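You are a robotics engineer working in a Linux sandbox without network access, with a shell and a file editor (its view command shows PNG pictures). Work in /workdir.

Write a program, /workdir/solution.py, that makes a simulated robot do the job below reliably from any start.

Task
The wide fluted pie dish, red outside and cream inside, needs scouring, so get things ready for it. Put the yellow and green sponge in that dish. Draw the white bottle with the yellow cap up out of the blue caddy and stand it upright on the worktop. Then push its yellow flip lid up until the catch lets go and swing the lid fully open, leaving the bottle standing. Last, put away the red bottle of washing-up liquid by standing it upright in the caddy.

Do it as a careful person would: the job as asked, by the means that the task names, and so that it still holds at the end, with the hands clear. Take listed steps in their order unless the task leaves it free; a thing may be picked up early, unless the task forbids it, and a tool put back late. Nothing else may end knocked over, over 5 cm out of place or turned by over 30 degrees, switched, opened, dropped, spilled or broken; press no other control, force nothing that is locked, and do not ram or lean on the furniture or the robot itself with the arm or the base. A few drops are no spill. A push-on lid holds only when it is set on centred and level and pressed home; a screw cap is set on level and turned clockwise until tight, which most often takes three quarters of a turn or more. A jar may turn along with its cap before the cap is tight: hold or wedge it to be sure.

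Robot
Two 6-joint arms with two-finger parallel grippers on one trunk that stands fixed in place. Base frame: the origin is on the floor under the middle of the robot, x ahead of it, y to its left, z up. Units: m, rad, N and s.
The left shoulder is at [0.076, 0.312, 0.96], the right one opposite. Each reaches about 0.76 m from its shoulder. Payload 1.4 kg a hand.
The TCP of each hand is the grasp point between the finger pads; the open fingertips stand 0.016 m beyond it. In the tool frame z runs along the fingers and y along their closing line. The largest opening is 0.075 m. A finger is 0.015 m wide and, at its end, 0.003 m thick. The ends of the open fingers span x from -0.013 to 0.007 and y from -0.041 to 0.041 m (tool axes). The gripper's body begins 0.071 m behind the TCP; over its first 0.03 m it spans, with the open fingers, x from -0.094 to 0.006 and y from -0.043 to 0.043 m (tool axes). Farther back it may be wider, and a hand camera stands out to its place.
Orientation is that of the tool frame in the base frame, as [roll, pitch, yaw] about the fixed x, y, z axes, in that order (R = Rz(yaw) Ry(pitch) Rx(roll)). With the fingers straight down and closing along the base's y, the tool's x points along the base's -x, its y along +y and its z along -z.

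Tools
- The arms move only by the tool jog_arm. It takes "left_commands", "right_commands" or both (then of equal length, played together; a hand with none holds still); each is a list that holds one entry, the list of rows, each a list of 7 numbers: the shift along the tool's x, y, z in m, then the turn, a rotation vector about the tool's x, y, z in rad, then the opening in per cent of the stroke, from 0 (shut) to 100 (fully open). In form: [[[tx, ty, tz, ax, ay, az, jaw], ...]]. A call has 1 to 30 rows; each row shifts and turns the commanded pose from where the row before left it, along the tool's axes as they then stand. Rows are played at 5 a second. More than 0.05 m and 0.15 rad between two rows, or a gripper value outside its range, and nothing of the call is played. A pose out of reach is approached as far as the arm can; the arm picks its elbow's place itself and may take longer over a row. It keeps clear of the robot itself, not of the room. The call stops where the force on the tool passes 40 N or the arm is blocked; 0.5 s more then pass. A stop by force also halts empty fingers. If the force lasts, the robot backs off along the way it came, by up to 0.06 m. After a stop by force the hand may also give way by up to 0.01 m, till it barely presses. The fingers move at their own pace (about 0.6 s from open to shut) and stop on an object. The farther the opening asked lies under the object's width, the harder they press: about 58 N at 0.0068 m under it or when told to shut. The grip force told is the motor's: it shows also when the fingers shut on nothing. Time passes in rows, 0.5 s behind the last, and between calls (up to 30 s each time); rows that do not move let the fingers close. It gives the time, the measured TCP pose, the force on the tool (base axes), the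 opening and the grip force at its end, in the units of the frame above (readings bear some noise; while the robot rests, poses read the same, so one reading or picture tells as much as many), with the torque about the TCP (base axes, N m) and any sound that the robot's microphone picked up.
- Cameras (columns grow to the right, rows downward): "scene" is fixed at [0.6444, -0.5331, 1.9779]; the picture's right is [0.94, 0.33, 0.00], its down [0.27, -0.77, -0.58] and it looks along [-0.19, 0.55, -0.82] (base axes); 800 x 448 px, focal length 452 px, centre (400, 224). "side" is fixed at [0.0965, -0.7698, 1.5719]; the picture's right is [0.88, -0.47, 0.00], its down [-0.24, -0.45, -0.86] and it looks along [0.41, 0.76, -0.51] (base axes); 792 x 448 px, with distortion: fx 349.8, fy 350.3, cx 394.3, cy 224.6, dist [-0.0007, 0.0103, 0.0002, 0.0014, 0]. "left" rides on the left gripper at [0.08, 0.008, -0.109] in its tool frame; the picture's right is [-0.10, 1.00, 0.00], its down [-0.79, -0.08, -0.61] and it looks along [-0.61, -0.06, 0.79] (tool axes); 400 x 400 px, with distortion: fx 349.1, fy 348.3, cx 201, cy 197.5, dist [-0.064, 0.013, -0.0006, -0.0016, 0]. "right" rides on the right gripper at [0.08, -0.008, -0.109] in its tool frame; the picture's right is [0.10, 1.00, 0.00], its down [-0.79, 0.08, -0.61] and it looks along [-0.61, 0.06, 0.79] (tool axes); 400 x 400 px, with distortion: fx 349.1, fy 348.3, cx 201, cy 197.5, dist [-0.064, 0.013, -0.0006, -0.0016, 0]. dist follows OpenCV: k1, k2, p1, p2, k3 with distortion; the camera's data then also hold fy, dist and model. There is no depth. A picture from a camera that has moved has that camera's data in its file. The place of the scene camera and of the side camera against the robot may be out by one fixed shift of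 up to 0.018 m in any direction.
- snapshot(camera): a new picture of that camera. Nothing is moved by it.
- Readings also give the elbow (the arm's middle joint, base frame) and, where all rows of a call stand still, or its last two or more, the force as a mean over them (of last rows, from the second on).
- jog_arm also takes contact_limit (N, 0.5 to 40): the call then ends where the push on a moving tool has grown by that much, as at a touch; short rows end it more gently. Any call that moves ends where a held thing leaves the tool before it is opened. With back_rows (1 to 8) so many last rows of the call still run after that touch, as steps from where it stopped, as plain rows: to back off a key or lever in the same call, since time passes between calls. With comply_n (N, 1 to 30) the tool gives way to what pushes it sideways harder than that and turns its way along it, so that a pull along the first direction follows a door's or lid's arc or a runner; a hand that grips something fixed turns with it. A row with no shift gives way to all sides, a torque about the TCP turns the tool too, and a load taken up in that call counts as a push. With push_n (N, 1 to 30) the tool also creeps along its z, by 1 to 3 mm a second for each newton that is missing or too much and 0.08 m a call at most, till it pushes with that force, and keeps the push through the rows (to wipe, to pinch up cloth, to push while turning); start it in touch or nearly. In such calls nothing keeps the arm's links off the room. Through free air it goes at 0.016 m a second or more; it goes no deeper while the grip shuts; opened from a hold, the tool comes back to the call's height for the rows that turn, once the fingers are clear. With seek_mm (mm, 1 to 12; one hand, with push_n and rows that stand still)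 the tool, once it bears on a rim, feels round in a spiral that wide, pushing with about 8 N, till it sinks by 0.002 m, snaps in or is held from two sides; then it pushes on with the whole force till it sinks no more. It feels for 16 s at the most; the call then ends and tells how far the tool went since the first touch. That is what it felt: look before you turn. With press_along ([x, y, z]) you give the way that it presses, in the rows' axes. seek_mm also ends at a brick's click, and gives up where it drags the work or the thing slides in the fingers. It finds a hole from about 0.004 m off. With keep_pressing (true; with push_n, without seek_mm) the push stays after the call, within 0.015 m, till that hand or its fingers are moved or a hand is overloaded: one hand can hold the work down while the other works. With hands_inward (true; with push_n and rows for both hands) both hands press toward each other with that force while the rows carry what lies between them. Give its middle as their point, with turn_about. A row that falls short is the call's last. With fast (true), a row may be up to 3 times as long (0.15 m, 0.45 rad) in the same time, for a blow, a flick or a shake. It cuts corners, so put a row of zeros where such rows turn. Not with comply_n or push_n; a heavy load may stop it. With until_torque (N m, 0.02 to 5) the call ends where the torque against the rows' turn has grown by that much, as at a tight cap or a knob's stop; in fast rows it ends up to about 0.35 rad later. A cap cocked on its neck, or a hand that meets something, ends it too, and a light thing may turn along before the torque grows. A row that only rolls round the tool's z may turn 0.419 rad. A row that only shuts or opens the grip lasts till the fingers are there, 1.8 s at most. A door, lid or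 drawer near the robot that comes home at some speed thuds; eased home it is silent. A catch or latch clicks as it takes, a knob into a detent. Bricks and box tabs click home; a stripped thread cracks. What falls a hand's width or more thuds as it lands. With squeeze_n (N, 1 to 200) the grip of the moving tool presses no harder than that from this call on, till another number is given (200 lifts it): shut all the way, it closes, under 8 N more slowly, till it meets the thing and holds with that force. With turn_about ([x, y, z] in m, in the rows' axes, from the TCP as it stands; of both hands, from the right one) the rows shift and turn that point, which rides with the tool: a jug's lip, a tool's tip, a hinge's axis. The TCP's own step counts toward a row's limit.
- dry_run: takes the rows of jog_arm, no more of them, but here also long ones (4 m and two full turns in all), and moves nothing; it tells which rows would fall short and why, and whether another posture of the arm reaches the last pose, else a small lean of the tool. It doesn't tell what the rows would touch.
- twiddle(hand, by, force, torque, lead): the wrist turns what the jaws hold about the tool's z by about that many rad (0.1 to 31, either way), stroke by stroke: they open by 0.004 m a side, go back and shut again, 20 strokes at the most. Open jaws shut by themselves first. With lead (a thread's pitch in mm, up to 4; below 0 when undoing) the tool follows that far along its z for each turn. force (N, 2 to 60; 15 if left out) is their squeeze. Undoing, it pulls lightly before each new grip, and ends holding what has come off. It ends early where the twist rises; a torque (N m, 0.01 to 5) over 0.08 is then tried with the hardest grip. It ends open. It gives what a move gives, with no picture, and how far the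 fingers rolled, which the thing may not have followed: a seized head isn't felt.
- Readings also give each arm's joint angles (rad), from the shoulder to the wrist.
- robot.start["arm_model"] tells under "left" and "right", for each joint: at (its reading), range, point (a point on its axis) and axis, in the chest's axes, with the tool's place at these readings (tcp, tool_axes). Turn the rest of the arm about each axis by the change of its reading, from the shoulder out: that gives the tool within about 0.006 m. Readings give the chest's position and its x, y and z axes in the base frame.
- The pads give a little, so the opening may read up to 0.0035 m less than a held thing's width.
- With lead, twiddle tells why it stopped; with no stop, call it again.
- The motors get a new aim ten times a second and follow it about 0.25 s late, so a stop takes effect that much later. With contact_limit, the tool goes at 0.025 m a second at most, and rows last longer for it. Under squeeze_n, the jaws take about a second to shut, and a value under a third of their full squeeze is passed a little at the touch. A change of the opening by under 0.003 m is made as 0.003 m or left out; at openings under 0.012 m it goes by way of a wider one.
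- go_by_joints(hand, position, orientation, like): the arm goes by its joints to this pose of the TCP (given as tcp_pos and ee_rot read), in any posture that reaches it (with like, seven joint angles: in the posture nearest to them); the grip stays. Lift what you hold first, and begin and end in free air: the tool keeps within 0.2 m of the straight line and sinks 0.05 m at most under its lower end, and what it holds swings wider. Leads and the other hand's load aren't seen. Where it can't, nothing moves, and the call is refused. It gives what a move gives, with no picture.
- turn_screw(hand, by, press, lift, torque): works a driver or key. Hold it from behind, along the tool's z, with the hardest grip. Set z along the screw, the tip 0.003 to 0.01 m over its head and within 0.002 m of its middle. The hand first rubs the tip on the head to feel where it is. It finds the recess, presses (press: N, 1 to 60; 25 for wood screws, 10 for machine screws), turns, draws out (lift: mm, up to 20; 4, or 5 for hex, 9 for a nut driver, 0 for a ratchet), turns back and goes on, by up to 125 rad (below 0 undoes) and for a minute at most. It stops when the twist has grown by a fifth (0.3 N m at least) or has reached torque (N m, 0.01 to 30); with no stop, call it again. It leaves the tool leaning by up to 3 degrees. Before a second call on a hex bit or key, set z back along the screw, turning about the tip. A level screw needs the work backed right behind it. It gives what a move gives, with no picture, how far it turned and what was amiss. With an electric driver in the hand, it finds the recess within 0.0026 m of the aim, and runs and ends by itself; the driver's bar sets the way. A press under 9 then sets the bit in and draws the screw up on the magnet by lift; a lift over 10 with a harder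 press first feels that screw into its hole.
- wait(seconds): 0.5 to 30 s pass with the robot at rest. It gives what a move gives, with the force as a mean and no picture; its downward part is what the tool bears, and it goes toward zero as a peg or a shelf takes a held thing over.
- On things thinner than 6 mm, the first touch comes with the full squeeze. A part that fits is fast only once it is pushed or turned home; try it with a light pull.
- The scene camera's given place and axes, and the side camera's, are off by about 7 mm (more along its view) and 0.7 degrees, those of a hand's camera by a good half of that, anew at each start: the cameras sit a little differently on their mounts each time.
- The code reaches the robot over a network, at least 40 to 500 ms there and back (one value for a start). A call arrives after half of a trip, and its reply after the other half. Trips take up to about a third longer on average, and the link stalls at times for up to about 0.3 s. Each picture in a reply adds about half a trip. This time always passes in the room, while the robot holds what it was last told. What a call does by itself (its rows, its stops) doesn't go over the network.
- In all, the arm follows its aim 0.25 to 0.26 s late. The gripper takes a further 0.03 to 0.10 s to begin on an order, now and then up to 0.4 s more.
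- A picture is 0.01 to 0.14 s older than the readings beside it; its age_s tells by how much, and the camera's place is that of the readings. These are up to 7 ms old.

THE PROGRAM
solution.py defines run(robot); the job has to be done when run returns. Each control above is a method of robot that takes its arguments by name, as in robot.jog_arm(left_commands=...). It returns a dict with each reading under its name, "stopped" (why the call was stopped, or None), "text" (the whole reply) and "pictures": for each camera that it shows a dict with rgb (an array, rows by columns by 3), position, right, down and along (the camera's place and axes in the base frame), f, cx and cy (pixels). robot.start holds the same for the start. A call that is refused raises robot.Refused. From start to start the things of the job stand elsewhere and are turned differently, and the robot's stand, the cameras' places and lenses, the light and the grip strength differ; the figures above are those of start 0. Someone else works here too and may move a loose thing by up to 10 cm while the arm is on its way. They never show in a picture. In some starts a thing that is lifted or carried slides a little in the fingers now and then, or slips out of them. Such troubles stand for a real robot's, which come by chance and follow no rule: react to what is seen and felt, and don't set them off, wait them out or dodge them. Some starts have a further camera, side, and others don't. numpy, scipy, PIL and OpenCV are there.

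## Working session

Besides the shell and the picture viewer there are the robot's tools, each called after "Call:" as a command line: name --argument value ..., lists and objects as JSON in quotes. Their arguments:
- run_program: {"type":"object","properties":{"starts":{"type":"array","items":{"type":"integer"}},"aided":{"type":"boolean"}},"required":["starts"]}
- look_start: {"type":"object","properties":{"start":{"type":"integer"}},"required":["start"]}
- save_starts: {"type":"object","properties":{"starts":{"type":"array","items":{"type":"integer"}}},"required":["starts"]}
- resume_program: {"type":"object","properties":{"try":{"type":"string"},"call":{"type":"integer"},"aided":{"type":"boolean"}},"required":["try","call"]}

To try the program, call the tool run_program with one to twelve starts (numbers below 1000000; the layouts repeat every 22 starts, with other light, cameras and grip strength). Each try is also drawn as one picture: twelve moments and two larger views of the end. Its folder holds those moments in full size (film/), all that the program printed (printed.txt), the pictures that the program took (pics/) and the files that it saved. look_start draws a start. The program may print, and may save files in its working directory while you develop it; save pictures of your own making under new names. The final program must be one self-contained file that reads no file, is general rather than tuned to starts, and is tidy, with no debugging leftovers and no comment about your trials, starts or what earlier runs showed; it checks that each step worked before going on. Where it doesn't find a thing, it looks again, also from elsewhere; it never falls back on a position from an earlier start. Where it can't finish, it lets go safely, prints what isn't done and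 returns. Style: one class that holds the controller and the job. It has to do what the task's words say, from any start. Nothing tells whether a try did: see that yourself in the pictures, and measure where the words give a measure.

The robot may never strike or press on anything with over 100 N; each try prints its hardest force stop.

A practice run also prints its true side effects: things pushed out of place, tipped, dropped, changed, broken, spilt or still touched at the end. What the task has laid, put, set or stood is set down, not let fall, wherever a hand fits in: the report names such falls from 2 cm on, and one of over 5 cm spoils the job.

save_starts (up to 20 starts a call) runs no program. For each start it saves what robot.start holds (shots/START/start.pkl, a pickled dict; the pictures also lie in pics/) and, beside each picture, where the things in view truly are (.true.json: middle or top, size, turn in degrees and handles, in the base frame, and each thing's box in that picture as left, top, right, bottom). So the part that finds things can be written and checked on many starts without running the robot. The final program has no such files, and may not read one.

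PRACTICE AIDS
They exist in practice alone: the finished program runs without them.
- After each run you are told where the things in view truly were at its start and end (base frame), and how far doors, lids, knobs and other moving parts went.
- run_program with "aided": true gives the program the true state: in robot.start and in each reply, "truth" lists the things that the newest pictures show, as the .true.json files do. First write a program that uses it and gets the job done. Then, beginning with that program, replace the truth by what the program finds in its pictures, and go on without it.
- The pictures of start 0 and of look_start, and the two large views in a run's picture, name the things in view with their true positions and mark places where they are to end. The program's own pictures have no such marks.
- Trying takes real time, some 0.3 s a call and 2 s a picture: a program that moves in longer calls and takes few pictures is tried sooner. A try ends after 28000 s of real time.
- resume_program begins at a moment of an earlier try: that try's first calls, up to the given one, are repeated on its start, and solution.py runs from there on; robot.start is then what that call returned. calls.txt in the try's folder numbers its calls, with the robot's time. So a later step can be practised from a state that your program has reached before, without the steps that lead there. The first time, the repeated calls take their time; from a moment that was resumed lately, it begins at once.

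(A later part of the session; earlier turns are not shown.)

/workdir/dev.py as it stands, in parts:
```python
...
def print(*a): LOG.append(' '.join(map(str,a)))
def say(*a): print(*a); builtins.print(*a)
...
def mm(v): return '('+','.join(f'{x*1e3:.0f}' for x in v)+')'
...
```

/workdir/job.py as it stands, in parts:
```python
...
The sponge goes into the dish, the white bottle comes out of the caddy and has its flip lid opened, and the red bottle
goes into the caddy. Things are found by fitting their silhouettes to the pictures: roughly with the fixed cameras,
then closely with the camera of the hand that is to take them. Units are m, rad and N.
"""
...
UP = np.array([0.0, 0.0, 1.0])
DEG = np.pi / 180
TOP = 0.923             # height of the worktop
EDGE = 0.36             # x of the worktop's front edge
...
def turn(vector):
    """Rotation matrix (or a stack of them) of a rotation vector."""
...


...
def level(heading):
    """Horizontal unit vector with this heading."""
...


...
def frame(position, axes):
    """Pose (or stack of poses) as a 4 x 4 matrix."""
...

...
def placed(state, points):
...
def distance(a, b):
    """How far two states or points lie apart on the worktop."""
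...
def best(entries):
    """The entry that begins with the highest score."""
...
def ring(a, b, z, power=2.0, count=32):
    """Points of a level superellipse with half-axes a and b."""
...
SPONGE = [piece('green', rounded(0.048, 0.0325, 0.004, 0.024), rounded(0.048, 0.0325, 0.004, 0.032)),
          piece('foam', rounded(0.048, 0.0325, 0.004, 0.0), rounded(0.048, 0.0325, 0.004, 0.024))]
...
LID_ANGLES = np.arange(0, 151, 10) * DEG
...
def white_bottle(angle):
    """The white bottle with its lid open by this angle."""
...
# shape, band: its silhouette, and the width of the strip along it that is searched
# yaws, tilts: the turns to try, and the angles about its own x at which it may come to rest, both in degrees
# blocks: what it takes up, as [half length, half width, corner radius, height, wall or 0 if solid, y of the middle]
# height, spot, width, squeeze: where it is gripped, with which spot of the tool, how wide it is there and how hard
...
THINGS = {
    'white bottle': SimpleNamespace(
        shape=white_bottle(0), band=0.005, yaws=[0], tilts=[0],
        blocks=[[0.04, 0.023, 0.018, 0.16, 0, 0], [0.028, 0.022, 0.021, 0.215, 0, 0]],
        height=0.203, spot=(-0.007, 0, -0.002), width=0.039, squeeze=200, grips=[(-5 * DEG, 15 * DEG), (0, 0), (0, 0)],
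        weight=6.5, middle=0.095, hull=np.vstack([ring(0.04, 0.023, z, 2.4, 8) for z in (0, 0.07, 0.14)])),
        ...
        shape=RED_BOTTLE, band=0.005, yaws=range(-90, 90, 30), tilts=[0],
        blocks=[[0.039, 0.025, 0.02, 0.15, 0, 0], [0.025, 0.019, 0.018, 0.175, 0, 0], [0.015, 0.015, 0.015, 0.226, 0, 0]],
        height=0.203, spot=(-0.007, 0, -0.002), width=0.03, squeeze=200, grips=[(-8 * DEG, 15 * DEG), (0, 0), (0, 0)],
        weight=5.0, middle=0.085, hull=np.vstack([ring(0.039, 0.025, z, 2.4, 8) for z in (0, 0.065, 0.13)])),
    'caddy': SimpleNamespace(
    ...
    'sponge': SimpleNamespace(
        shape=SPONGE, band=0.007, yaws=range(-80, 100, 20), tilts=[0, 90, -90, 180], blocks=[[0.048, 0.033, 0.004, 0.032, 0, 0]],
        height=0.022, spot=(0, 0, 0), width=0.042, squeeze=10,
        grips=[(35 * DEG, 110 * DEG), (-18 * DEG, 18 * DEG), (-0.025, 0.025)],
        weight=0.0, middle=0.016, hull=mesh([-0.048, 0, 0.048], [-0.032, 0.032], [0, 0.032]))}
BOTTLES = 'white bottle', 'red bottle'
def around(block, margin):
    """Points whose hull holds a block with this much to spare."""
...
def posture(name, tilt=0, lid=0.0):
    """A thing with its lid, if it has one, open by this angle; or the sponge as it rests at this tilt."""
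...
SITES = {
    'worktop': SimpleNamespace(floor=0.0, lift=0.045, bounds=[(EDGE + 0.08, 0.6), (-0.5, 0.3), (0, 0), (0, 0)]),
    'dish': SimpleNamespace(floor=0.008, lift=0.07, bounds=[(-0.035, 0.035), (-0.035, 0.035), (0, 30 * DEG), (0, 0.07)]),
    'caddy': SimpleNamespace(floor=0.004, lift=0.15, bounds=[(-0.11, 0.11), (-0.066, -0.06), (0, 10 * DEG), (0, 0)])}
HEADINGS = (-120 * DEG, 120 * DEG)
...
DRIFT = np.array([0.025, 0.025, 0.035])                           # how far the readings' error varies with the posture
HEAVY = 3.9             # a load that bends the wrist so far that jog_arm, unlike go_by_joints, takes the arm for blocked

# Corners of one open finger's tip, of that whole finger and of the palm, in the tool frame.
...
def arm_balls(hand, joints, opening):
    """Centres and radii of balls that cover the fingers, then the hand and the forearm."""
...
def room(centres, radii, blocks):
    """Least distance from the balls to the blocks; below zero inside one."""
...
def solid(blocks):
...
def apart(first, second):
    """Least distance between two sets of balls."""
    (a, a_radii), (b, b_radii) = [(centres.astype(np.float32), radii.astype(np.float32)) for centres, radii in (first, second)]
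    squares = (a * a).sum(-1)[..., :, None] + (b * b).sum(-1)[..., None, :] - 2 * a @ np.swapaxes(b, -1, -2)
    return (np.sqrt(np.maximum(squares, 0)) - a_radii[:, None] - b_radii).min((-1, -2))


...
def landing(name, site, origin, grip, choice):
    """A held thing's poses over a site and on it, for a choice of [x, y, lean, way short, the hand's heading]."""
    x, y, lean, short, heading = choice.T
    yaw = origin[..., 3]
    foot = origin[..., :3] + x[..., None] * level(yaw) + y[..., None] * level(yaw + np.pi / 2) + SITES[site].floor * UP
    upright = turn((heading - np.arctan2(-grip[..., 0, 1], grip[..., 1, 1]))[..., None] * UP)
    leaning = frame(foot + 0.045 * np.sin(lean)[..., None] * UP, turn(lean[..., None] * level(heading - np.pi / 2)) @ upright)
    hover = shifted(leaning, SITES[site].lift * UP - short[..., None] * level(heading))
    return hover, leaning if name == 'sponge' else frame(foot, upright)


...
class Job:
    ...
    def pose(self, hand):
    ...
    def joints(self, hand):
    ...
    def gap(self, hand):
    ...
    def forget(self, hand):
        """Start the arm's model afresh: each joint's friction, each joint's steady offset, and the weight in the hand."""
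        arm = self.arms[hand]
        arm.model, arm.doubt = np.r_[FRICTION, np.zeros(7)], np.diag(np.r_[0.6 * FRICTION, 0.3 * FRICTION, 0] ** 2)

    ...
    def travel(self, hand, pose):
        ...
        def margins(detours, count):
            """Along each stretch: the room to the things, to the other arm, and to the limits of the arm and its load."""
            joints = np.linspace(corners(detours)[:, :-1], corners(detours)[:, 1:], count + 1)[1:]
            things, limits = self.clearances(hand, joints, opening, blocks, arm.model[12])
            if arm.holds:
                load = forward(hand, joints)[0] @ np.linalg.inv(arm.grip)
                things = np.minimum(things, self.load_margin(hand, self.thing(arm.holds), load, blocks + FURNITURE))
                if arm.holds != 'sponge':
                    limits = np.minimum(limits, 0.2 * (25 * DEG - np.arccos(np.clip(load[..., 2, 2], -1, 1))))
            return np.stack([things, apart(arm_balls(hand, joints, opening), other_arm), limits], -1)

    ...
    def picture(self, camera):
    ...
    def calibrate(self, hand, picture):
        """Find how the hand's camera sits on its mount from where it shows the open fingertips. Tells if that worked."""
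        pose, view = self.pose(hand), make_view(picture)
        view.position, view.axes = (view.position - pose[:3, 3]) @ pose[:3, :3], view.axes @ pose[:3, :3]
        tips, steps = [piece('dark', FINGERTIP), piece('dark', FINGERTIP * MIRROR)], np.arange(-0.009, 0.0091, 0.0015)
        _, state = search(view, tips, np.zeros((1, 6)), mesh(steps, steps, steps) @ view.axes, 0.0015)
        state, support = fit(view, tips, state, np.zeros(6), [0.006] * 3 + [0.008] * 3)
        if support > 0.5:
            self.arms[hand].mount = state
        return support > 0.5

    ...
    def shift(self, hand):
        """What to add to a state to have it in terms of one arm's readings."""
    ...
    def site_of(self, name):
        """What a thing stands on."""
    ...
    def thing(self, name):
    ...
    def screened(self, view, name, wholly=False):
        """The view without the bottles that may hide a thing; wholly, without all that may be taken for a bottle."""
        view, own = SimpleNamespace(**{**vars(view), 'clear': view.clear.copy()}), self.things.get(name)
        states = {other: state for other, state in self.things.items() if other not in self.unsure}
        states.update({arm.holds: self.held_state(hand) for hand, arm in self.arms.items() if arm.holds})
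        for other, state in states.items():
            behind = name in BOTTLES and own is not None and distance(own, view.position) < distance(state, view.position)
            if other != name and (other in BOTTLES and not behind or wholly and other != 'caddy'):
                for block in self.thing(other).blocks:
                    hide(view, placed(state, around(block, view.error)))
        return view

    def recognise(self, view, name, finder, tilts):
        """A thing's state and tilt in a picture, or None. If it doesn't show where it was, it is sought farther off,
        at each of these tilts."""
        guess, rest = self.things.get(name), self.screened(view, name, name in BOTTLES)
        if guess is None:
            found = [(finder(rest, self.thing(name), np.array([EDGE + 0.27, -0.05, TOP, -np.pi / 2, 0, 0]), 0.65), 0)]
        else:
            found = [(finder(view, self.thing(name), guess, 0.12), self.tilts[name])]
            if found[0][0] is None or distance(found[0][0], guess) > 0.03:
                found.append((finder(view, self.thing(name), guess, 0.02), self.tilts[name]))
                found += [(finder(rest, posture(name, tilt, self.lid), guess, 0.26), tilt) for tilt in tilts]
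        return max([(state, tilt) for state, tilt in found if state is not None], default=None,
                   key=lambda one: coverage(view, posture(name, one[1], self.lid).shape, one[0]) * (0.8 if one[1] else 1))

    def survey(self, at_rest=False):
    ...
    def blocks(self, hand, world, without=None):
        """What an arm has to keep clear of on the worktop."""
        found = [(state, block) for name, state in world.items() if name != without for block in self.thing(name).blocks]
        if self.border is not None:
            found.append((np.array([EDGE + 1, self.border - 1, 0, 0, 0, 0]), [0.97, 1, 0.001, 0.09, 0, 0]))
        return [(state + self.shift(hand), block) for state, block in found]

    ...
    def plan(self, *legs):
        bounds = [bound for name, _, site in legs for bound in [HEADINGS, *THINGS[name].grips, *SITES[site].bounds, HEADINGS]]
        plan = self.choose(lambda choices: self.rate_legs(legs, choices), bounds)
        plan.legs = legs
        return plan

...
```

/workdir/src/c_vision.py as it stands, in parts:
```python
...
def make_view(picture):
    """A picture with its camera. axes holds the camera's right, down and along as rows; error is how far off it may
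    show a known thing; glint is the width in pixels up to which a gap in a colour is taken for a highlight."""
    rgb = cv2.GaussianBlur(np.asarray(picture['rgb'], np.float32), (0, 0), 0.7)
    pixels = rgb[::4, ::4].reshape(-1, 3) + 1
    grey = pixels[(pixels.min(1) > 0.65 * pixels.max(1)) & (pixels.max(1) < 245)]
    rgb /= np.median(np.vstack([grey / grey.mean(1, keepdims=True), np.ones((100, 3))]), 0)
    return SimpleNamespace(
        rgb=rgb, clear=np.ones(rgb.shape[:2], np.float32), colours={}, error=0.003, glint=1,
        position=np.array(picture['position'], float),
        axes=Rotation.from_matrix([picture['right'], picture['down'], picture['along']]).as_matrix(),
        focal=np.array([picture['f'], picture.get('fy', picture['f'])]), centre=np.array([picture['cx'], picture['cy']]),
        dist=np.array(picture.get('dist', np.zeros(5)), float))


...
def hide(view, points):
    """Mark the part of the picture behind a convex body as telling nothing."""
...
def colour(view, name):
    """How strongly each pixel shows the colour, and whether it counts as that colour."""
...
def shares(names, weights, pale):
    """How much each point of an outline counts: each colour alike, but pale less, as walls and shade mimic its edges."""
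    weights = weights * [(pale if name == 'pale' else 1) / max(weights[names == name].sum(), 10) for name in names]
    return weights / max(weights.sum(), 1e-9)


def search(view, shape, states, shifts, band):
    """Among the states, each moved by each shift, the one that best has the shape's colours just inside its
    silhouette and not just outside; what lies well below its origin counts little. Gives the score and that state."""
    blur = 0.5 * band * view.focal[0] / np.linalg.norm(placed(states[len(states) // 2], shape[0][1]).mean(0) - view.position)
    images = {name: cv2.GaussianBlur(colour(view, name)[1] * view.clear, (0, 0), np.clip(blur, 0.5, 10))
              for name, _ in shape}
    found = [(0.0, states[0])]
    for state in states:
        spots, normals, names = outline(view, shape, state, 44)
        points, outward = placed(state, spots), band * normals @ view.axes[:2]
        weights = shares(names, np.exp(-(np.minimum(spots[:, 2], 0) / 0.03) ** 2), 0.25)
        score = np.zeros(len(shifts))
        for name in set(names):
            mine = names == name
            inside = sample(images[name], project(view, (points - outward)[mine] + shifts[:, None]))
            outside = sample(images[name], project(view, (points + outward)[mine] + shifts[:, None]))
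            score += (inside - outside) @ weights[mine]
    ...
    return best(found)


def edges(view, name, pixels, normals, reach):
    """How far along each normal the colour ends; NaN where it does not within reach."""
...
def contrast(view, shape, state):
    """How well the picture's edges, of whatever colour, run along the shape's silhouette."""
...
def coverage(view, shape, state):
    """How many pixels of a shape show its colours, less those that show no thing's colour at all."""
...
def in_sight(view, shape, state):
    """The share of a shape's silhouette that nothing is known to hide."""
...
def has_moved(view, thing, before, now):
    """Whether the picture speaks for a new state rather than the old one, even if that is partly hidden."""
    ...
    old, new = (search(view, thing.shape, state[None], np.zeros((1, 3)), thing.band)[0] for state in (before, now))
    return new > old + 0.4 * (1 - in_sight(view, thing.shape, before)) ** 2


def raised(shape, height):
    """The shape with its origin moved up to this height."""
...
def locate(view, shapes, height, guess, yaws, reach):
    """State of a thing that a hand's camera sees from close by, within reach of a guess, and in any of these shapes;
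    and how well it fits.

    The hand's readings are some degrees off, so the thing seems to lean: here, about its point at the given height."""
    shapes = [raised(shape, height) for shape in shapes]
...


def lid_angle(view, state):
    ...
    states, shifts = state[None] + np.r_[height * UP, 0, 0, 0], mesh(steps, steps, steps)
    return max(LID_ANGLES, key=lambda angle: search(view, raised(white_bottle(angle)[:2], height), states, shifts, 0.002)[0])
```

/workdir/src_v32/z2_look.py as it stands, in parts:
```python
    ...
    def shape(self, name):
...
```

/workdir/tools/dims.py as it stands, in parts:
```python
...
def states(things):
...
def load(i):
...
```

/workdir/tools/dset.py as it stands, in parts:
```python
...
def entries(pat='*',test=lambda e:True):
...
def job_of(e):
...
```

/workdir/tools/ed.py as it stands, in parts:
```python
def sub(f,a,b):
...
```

View /workdir/view/p.png

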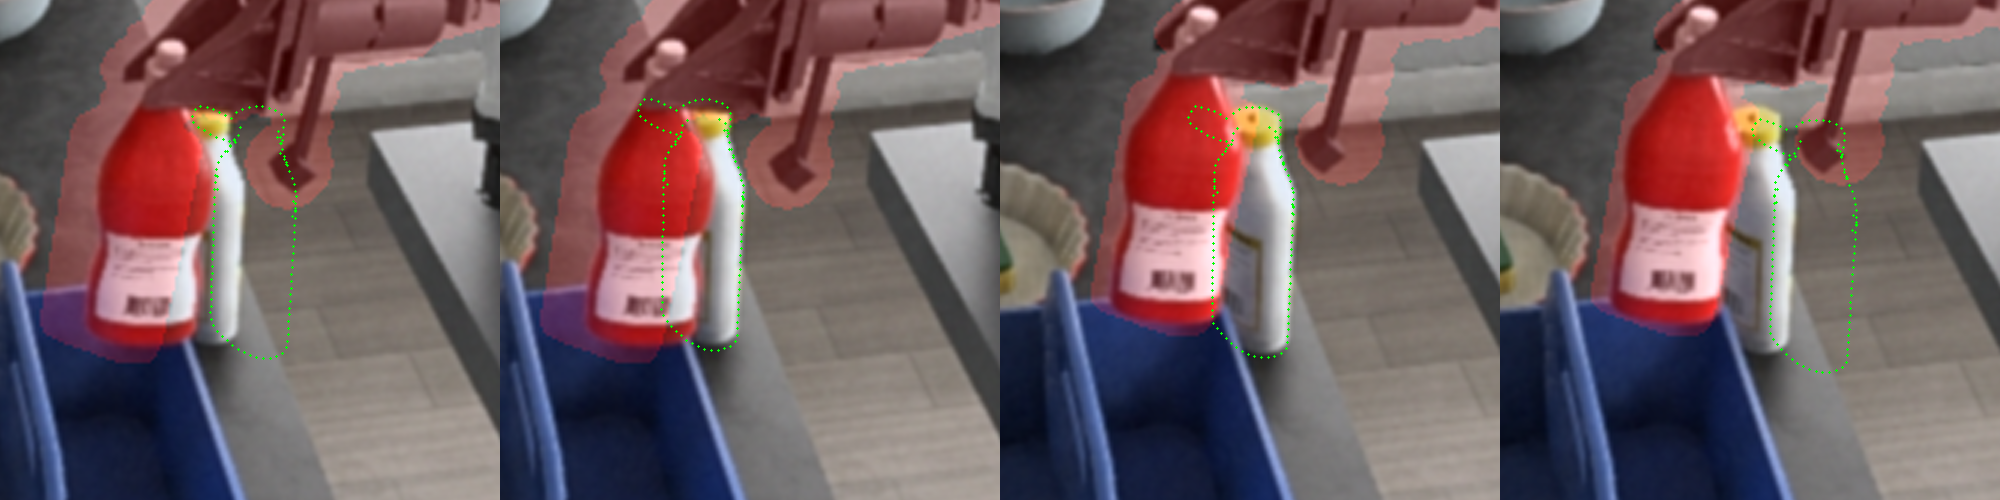

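```bash
cd /workdir/tools && export OMP_NUM_THREADS=1 && cat > /tmp/q.py <<'E'
import sys; sys.path.insert(0,'/workdir/tools')
from dset import *
out=[]; rng=np.random.default_rng(0)
for pat in sys.argv[2:]:
  for e in entries(pat,lambda e:e['cam']=='scene' and e['T'] and len(e['things'])==5 and rng.random()<0.55):
    j=job_of(e); T=e['T']; held=[a.holds for a in j.arms.values()]
    view=make_view(e['pic']); disc = ring(1, 1, 0, count=12) @ view.axes
    for hand, arm in j.arms.items():
        for centre, radius in zip(*arm_balls(hand, j.joints(hand), j.gap(hand))): hide(view, centre - arm.offset + (radius + 0.008) * disc)
    ref=np.median([(j.things[n]-T[n])[:2] for n in j.things if n in T],0)
    for n in THINGS:
        if n not in T or n in held or n in j.unsure or abs(T[n][2]-TOP)>0.015: continue
        true=j.things[n].copy(); way=rng.uniform(0.03,0.1)
        before=true+np.r_[level(rng.uniform(0,7))*way,0,0,0]; j.things[n]=before
        v=j.screened(view,n); th=j.thing(n)
        f=j.recognise(v,n,find,[]); j.things[n]=true
        vis=in_sight(v,th.shape,true)
        if f is None: out.append((e['run'],e['call'],n,way,vis,-1,0,0,0,0)); continue
        out.append((e['run'],e['call'],n,way,vis,distance(f[0],true),has_moved(v,th,before,f[0]),contrast(v,th.shape,before),contrast(v,th.shape,f[0]),in_sight(v,th.shape,before)))
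pickle.dump(out,open(sys.argv[1],'wb'))
E
time (python3 /tmp/q.py /tmp/o1.pkl '038_*' '039_start5[2-5]' & python3 /tmp/q.py /tmp/o2.pkl '047_*' '039_start5[7-9]'; wait); cat > /tmp/r.py <<'E'
import pickle,numpy as np
o=pickle.load(open('/tmp/o1.pkl','rb'))+pickle.load(open('/tmp/o2.pkl','rb')); print(len(o))
for n in ('sponge','white bottle','red bottle','caddy','dish'):
    a=np.array([x[3:] for x in o if x[2]==n],float); v=a[a[:,1]>0.5]
    right=(v[:,2]>=0)&(v[:,2]<0.025); mv=right&(v[:,3]>0)
    print(n,len(a),'visible',len(v),'found right',right.sum(),'moved',mv.sum(),'and contrast',(mv&(v[:,5]>v[:,4])).sum(),(mv&(v[:,5]>0.9*v[:,4])).sum(),(mv&(v[:,5]>0.8*v[:,4])).sum(),'| wrong moves',((a[:,2]>0.025)&(a[:,3]>0)).sum(),'with contrast',((a[:,2]>0.025)&(a[:,3]>0)&(a[:,5]>a[:,4])).sum())
E
python3 /tmp/r.py
```

```text
1335
sponge 247 visible 227 found right 220 moved 220 and contrast 220 220 220 | wrong moves 0 with contrast 0
white bottle 260 visible 248 found right 229 moved 228 and contrast 228 228 228 | wrong moves 3 with contrast 3
red bottle 244 visible 225 found right 220 moved 220 and contrast 220 220 220 | wrong moves 1 with contrast 1
caddy 292 visible 291 found right 290 moved 290 and contrast 290 290 290 | wrong moves 0 with contrast 0
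dish 292 visible 284 found right 284 moved 283 and contrast 283 283 283 | wrong moves 0 with contrast 0
real	2m38.318s
user	4m35.756s
sys	0m1.007s
```

```bash
cd /workdir && python3 - <<'E'
import sys,re; sys.path.insert(0,'tools')
from ed import sub
sub('src/c_vision.py','''    return new > old + 0.4 * (1 - in_sight(view, thing.shape, before)) ** 2
''','''    return (new > old + 0.4 * (1 - in_sight(view, thing.shape, before)) ** 2
            and contrast(view, thing.shape, now) > contrast(view, thing.shape, before))
''')
E
python3 tools/build.py; awk 'length>120{print FILENAME": "FNR": "length}' src/*.py; python3 -m pyflakes job.py 2>&1 | head; python3 -m pycodestyle --max-line-length=120 job.py 2>&1 | head -30
```

```text
src/b_shapes.py: 77: 122
src/b_shapes.py: 87: 129
src/b_shapes.py: 124: 121
src/c_vision.py: 14: 121
src/c_vision.py: 111: 121
src/c_vision.py: 119: 125
src/c_vision.py: 290: 125
src/d_arm.py: 14: 121
src/e_room.py: 52: 127
src/f_grips.py: 28: 126
src/z1_motion.py: 107: 122
src/z1_motion.py: 164: 122
src/z2_look.py: 7: 121
src/z2_look.py: 63: 122
src/z2_look.py: 81: 122
src/z3_plan.py: 5: 121
src/z3_plan.py: 78: 126
python3.13: No module named pyflakes
python3.13: No module named pycodestyle
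```

```bash
cd /workdir && python3 - <<'E'
import sys,re; sys.path.insert(0,'tools')
from ed import sub
sub('src/b_shapes.py','''        blocks=[[0.039, 0.025, 0.02, 0.15, 0, 0], [0.025, 0.019, 0.018, 0.175, 0, 0], [0.015, 0.015, 0.015, 0.226, 0, 0]],
''','''        blocks=[[0.039, 0.025, 0.02, 0.15, 0, 0], [0.025, 0.019, 0.018, 0.175, 0, 0],
                [0.015, 0.015, 0.015, 0.226, 0, 0]],
''')
sub('src/b_shapes.py','''        shape=SPONGE, band=0.007, yaws=range(-80, 100, 20), tilts=[0, 90, -90, 180], blocks=[[0.048, 0.033, 0.004, 0.032, 0, 0]],
        height=0.022, spot=(0, 0, 0), width=0.042, squeeze=10,
''','''        shape=SPONGE, band=0.007, yaws=range(-80, 100, 20), tilts=[0, 90, -90, 180],
        blocks=[[0.048, 0.033, 0.004, 0.032, 0, 0]], height=0.022, spot=(0, 0, 0), width=0.042, squeeze=10,
''')
sub('src/b_shapes.py','''    'dish': SimpleNamespace(floor=0.008, lift=0.07, bounds=[(-0.035, 0.035), (-0.035, 0.035), (0, 30 * DEG), (0, 0.07)]),
''','''    'dish': SimpleNamespace(floor=0.008, lift=0.07, bounds=[(-0.035, 0.035)] * 2 + [(0, 30 * DEG), (0, 0.07)]),
''')
sub('src/b_shapes.py','''# yaws, tilts: the turns to try, and the angles about its own x at which it may come to rest, both in degrees
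''','''# yaws, tilts: the turns about the vertical and about its own x at which it is sought, in degrees
''')
sub('src/c_vision.py','''        focal=np.array([picture['f'], picture.get('fy', picture['f'])]), centre=np.array([picture['cx'], picture['cy']]),
        dist=np.array(picture.get('dist', np.zeros(5)), float))''','''        focal=np.array([picture['f'], picture.get('fy', picture['f'])]),
        centre=np.array([picture['cx'], picture['cy']]), dist=np.array(picture.get('dist', np.zeros(5)), float))''')
sub('src/c_vision.py','''    weights = weights * [(pale if name == 'pale' else 1) / max(weights[names == name].sum(), 10) for name in names]''','''    weights = weights * [(pale if name == 'pale' else 1) / max(weights[names == name].sum(), 10) for name in names]''')
sub('src/c_vision.py','''    """How much each point of an outline counts: each colour alike, but pale less, as walls and shade mimic its edges."""''','''    """How much each point of an outline counts: each colour alike, but pale less, as walls and shade mimic it."""''')
sub('src/c_vision.py','''    blur = 0.5 * band * view.focal[0] / np.linalg.norm(placed(states[len(states) // 2], shape[0][1]).mean(0) - view.position)
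    images = {name: cv2.GaussianBlur(colour(view, name)[1] * view.clear, (0, 0), np.clip(blur, 0.5, 10))
              for name, _ in shape}
''','''    depth = np.linalg.norm(placed(states[len(states) // 2], shape[0][1]).mean(0) - view.position)
    blur = np.clip(0.5 * band * view.focal[0] / depth, 0.5, 10)
    images = {name: cv2.GaussianBlur(colour(view, name)[1] * view.clear, (0, 0), blur) for name, _ in shape}
''')
sub('src/c_vision.py','''    return max(LID_ANGLES, key=lambda angle: search(view, raised(white_bottle(angle)[:2], height), states, shifts, 0.002)[0])
''','''    scores = [search(view, raised(white_bottle(angle)[:2], height), states, shifts, 0.002)[0] for angle in LID_ANGLES]
    return LID_ANGLES[np.argmax(scores)]
''')
sub('src/c_vision.py','''    """State of a thing that a hand's camera sees from close by, within reach of a guess, and in any of these shapes;
    and how well it fits.

    The hand's readings are some degrees off, so the thing seems to lean: here, about its point at the given height."""''','''    """State of a thing that a hand's camera sees close by, within reach of a guess and in any of these shapes, and
    how well it fits. The hand's readings are some degrees off, so the thing seems to lean; the state is that of an
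    upright thing with the same point at the given height, followed by that lean."""''')
sub('src/d_arm.py','''HEAVY = 3.9             # a load that bends the wrist so far that jog_arm, unlike go_by_joints, takes the arm for blocked
''','''HEAVY = 3.9             # a load that bends the wrist so far that jog_arm, unlike go_by_joints, stops as if blocked
''')
sub('src/e_room.py','''    (a, a_radii), (b, b_radii) = [(centres.astype(np.float32), radii.astype(np.float32)) for centres, radii in (first, second)]
''','''    a, a_radii, b, b_radii = (array.astype(np.float32) for array in (*first, *second))
''')
sub('src/f_grips.py','''    leaning = frame(foot + 0.045 * np.sin(lean)[..., None] * UP, turn(lean[..., None] * level(heading - np.pi / 2)) @ upright)
''','''    tipped = turn(lean[..., None] * level(heading - np.pi / 2)) @ upright
    leaning = frame(foot + 0.045 * np.sin(lean)[..., None] * UP, tipped)
''')
sub('src/z1_motion.py','''        """Start the arm's model afresh: each joint's friction, each joint's steady offset, and the weight in the hand."""''','''        """Start the arm's model afresh: each joint's friction and steady offset, and the weight in the hand."""''')
sub('src/z1_motion.py','''            """Along each stretch: the room to the things, to the other arm, and to the limits of the arm and its load."""''','''            """Along each stretch, the room to the things, to the other arm and to the limits of arm and load."""''')
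sub('src/z2_look.py','''        """Find how the hand's camera sits on its mount from where it shows the open fingertips. Tells if that worked."""''','''        """Find how the hand's camera sits on its mount from where it shows the open fingertips; tell if it does."""''')
sub('src/z2_look.py','''        for other, state in states.items():
            behind = name in BOTTLES and own is not None and distance(own, view.position) < distance(state, view.position)
''','''        depth = distance(self.things[name], view.position) if name in BOTTLES and name in self.things else np.inf
        for other, state in states.items():
            behind = distance(state, view.position) > depth
''')
sub('src/z2_look.py','''        view, own = SimpleNamespace(**{**vars(view), 'clear': view.clear.copy()}), self.things.get(name)
''','''        view = SimpleNamespace(**{**vars(view), 'clear': view.clear.copy()})
''')
sub('src/z2_look.py','''        return max([(state, tilt) for state, tilt in found if state is not None], default=None,
                   key=lambda one: coverage(view, posture(name, one[1], self.lid).shape, one[0]) * (0.8 if one[1] else 1))
''','''        rated = [(coverage(view, posture(name, tilt, self.lid).shape, state) * (0.8 if tilt else 1), state, tilt)
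                 for state, tilt in found if state is not None]
        return best(rated)[1:] if rated else None
''')
sub('src/z3_plan.py','''        found = [(state, block) for name, state in world.items() if name != without for block in self.thing(name).blocks]
''','''        found = [(world[name], block) for name in world if name != without for block in self.thing(name).blocks]
''')
sub('src/z3_plan.py','''        bounds = [bound for name, _, site in legs for bound in [HEADINGS, *THINGS[name].grips, *SITES[site].bounds, HEADINGS]]
''','''        """The best choice for these legs: for each, the grip as in grip_on, then the place as in landing."""
        bounds = [bound for name, _, site in legs
                  for bound in [HEADINGS, *THINGS[name].grips, *SITES[site].bounds, HEADINGS]]
''')
sub('src/a_geom.py',"roughly with the fixed cameras,\nthen closely with the camera of the hand that is to take them.","roughly with the scene camera,\nthen closely with the camera of the hand that is to take them.")
E
cat > tools/build.py <<'E'
import glob,sys
src=''
for f in sorted(glob.glob('/workdir/src/*.py')):
    t=open(f).read().strip('\n')+'\n'
    src+=('' if not src else '\n' if t.startswith('    ') else '\n\n')+t
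open('/workdir/job.py','w').write(src)
if len(sys.argv)>1: open('/workdir/solution.py','w').write(src)
E
python3 tools/build.py; awk 'length>120{print FILENAME": "FNR": "length}' src/*.py; python3 - <<'E'
import ast,re
s=open('/workdir/job.py').read(); t=ast.parse(s)
names=[n.name for n in ast.walk(t) if isinstance(n,ast.FunctionDef)]+[x.id for n in t.body if isinstance(n,ast.Assign) for tt in n.targets for x in ast.walk(tt) if isinstance(x,ast.Name)]
print([n for n in names if len(re.findall(r'\b'+n+r'\b',s))<2], len(s.splitlines()))
E
cat >> dev.py <<'E'
class Nudge(Dev):
    """Emulates a thing having been moved: the program's belief is made stale just before it plans."""
    def stale(s,names):
        rng=s.__dict__.setdefault('nr',np.random.default_rng(int(abs(s.pose('left')[0,3])*1e5)+int(abs(s.things['dish'][1])*1e4)))
        R={'sponge':0.055,'red bottle':0.04,'white bottle':0.04,'dish':0.125}
        for _ in range(200):
            d=np.r_[level(rng.uniform(0,7))*rng.uniform(0.04,0.1),rng.uniform(-0.4,0.4)*(names[0] in('sponge','red bottle')),0,0]; p=s.things[names[0]]+d
            rest=s.blocks('left',{n:v for n,v in s.things.items() if n not in names})
            pts=np.vstack([placed(s.things[n]+d+s.shift('left'),around(b,0.0)*[1,1,0]+0.01*UP) for n in names for b in s.thing(n).blocks[:1]])
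            if pts[:,0].min()>EDGE+0.02 and pts[:,0].max()<0.85 and room(pts,0.0,solid(rest))>0.01: break
        else: return
        for n in names:
            s.things[n]=s.things[n]+d
            if n in s.shown: s.shown[n]=(s.shown[n][0]+d,s.shown[n][1])
        say(f'[{s.robot.n}] STALE',names,mm(d[:2]))
    def once(s,key,p):
        done=s.__dict__.setdefault('nudged',set())
        if key in done: return False
        done.add(key); return s.random.random()<p
    def best_plan(s,name,*a):
        if s.once(name,0.7): s.stale(['caddy',name] if s.site_of(name)=='caddy' else [name])
        return super().best_plan(name,*a)
    def open_lid(s):
        if s.once('lid',0.5): s.stale(['white bottle'])
        return super().open_lid()
    def plan(s,*legs):
        name,hand,site=legs[0]
        if s.arms[hand].holds and site!='worktop' and s.once(site,0.7): s.stale([site])
        return super().plan(*legs)
E
sed -i 's/^LIMIT=6/LIMIT=10/' dev.py
printf "import sys\nsys.path.insert(0,'/workdir')\nimport dev\ndef run(robot): dev.go(robot,None,dev.Nudge)\n" > solution.py
```

```text
['__init__'] 1507
```

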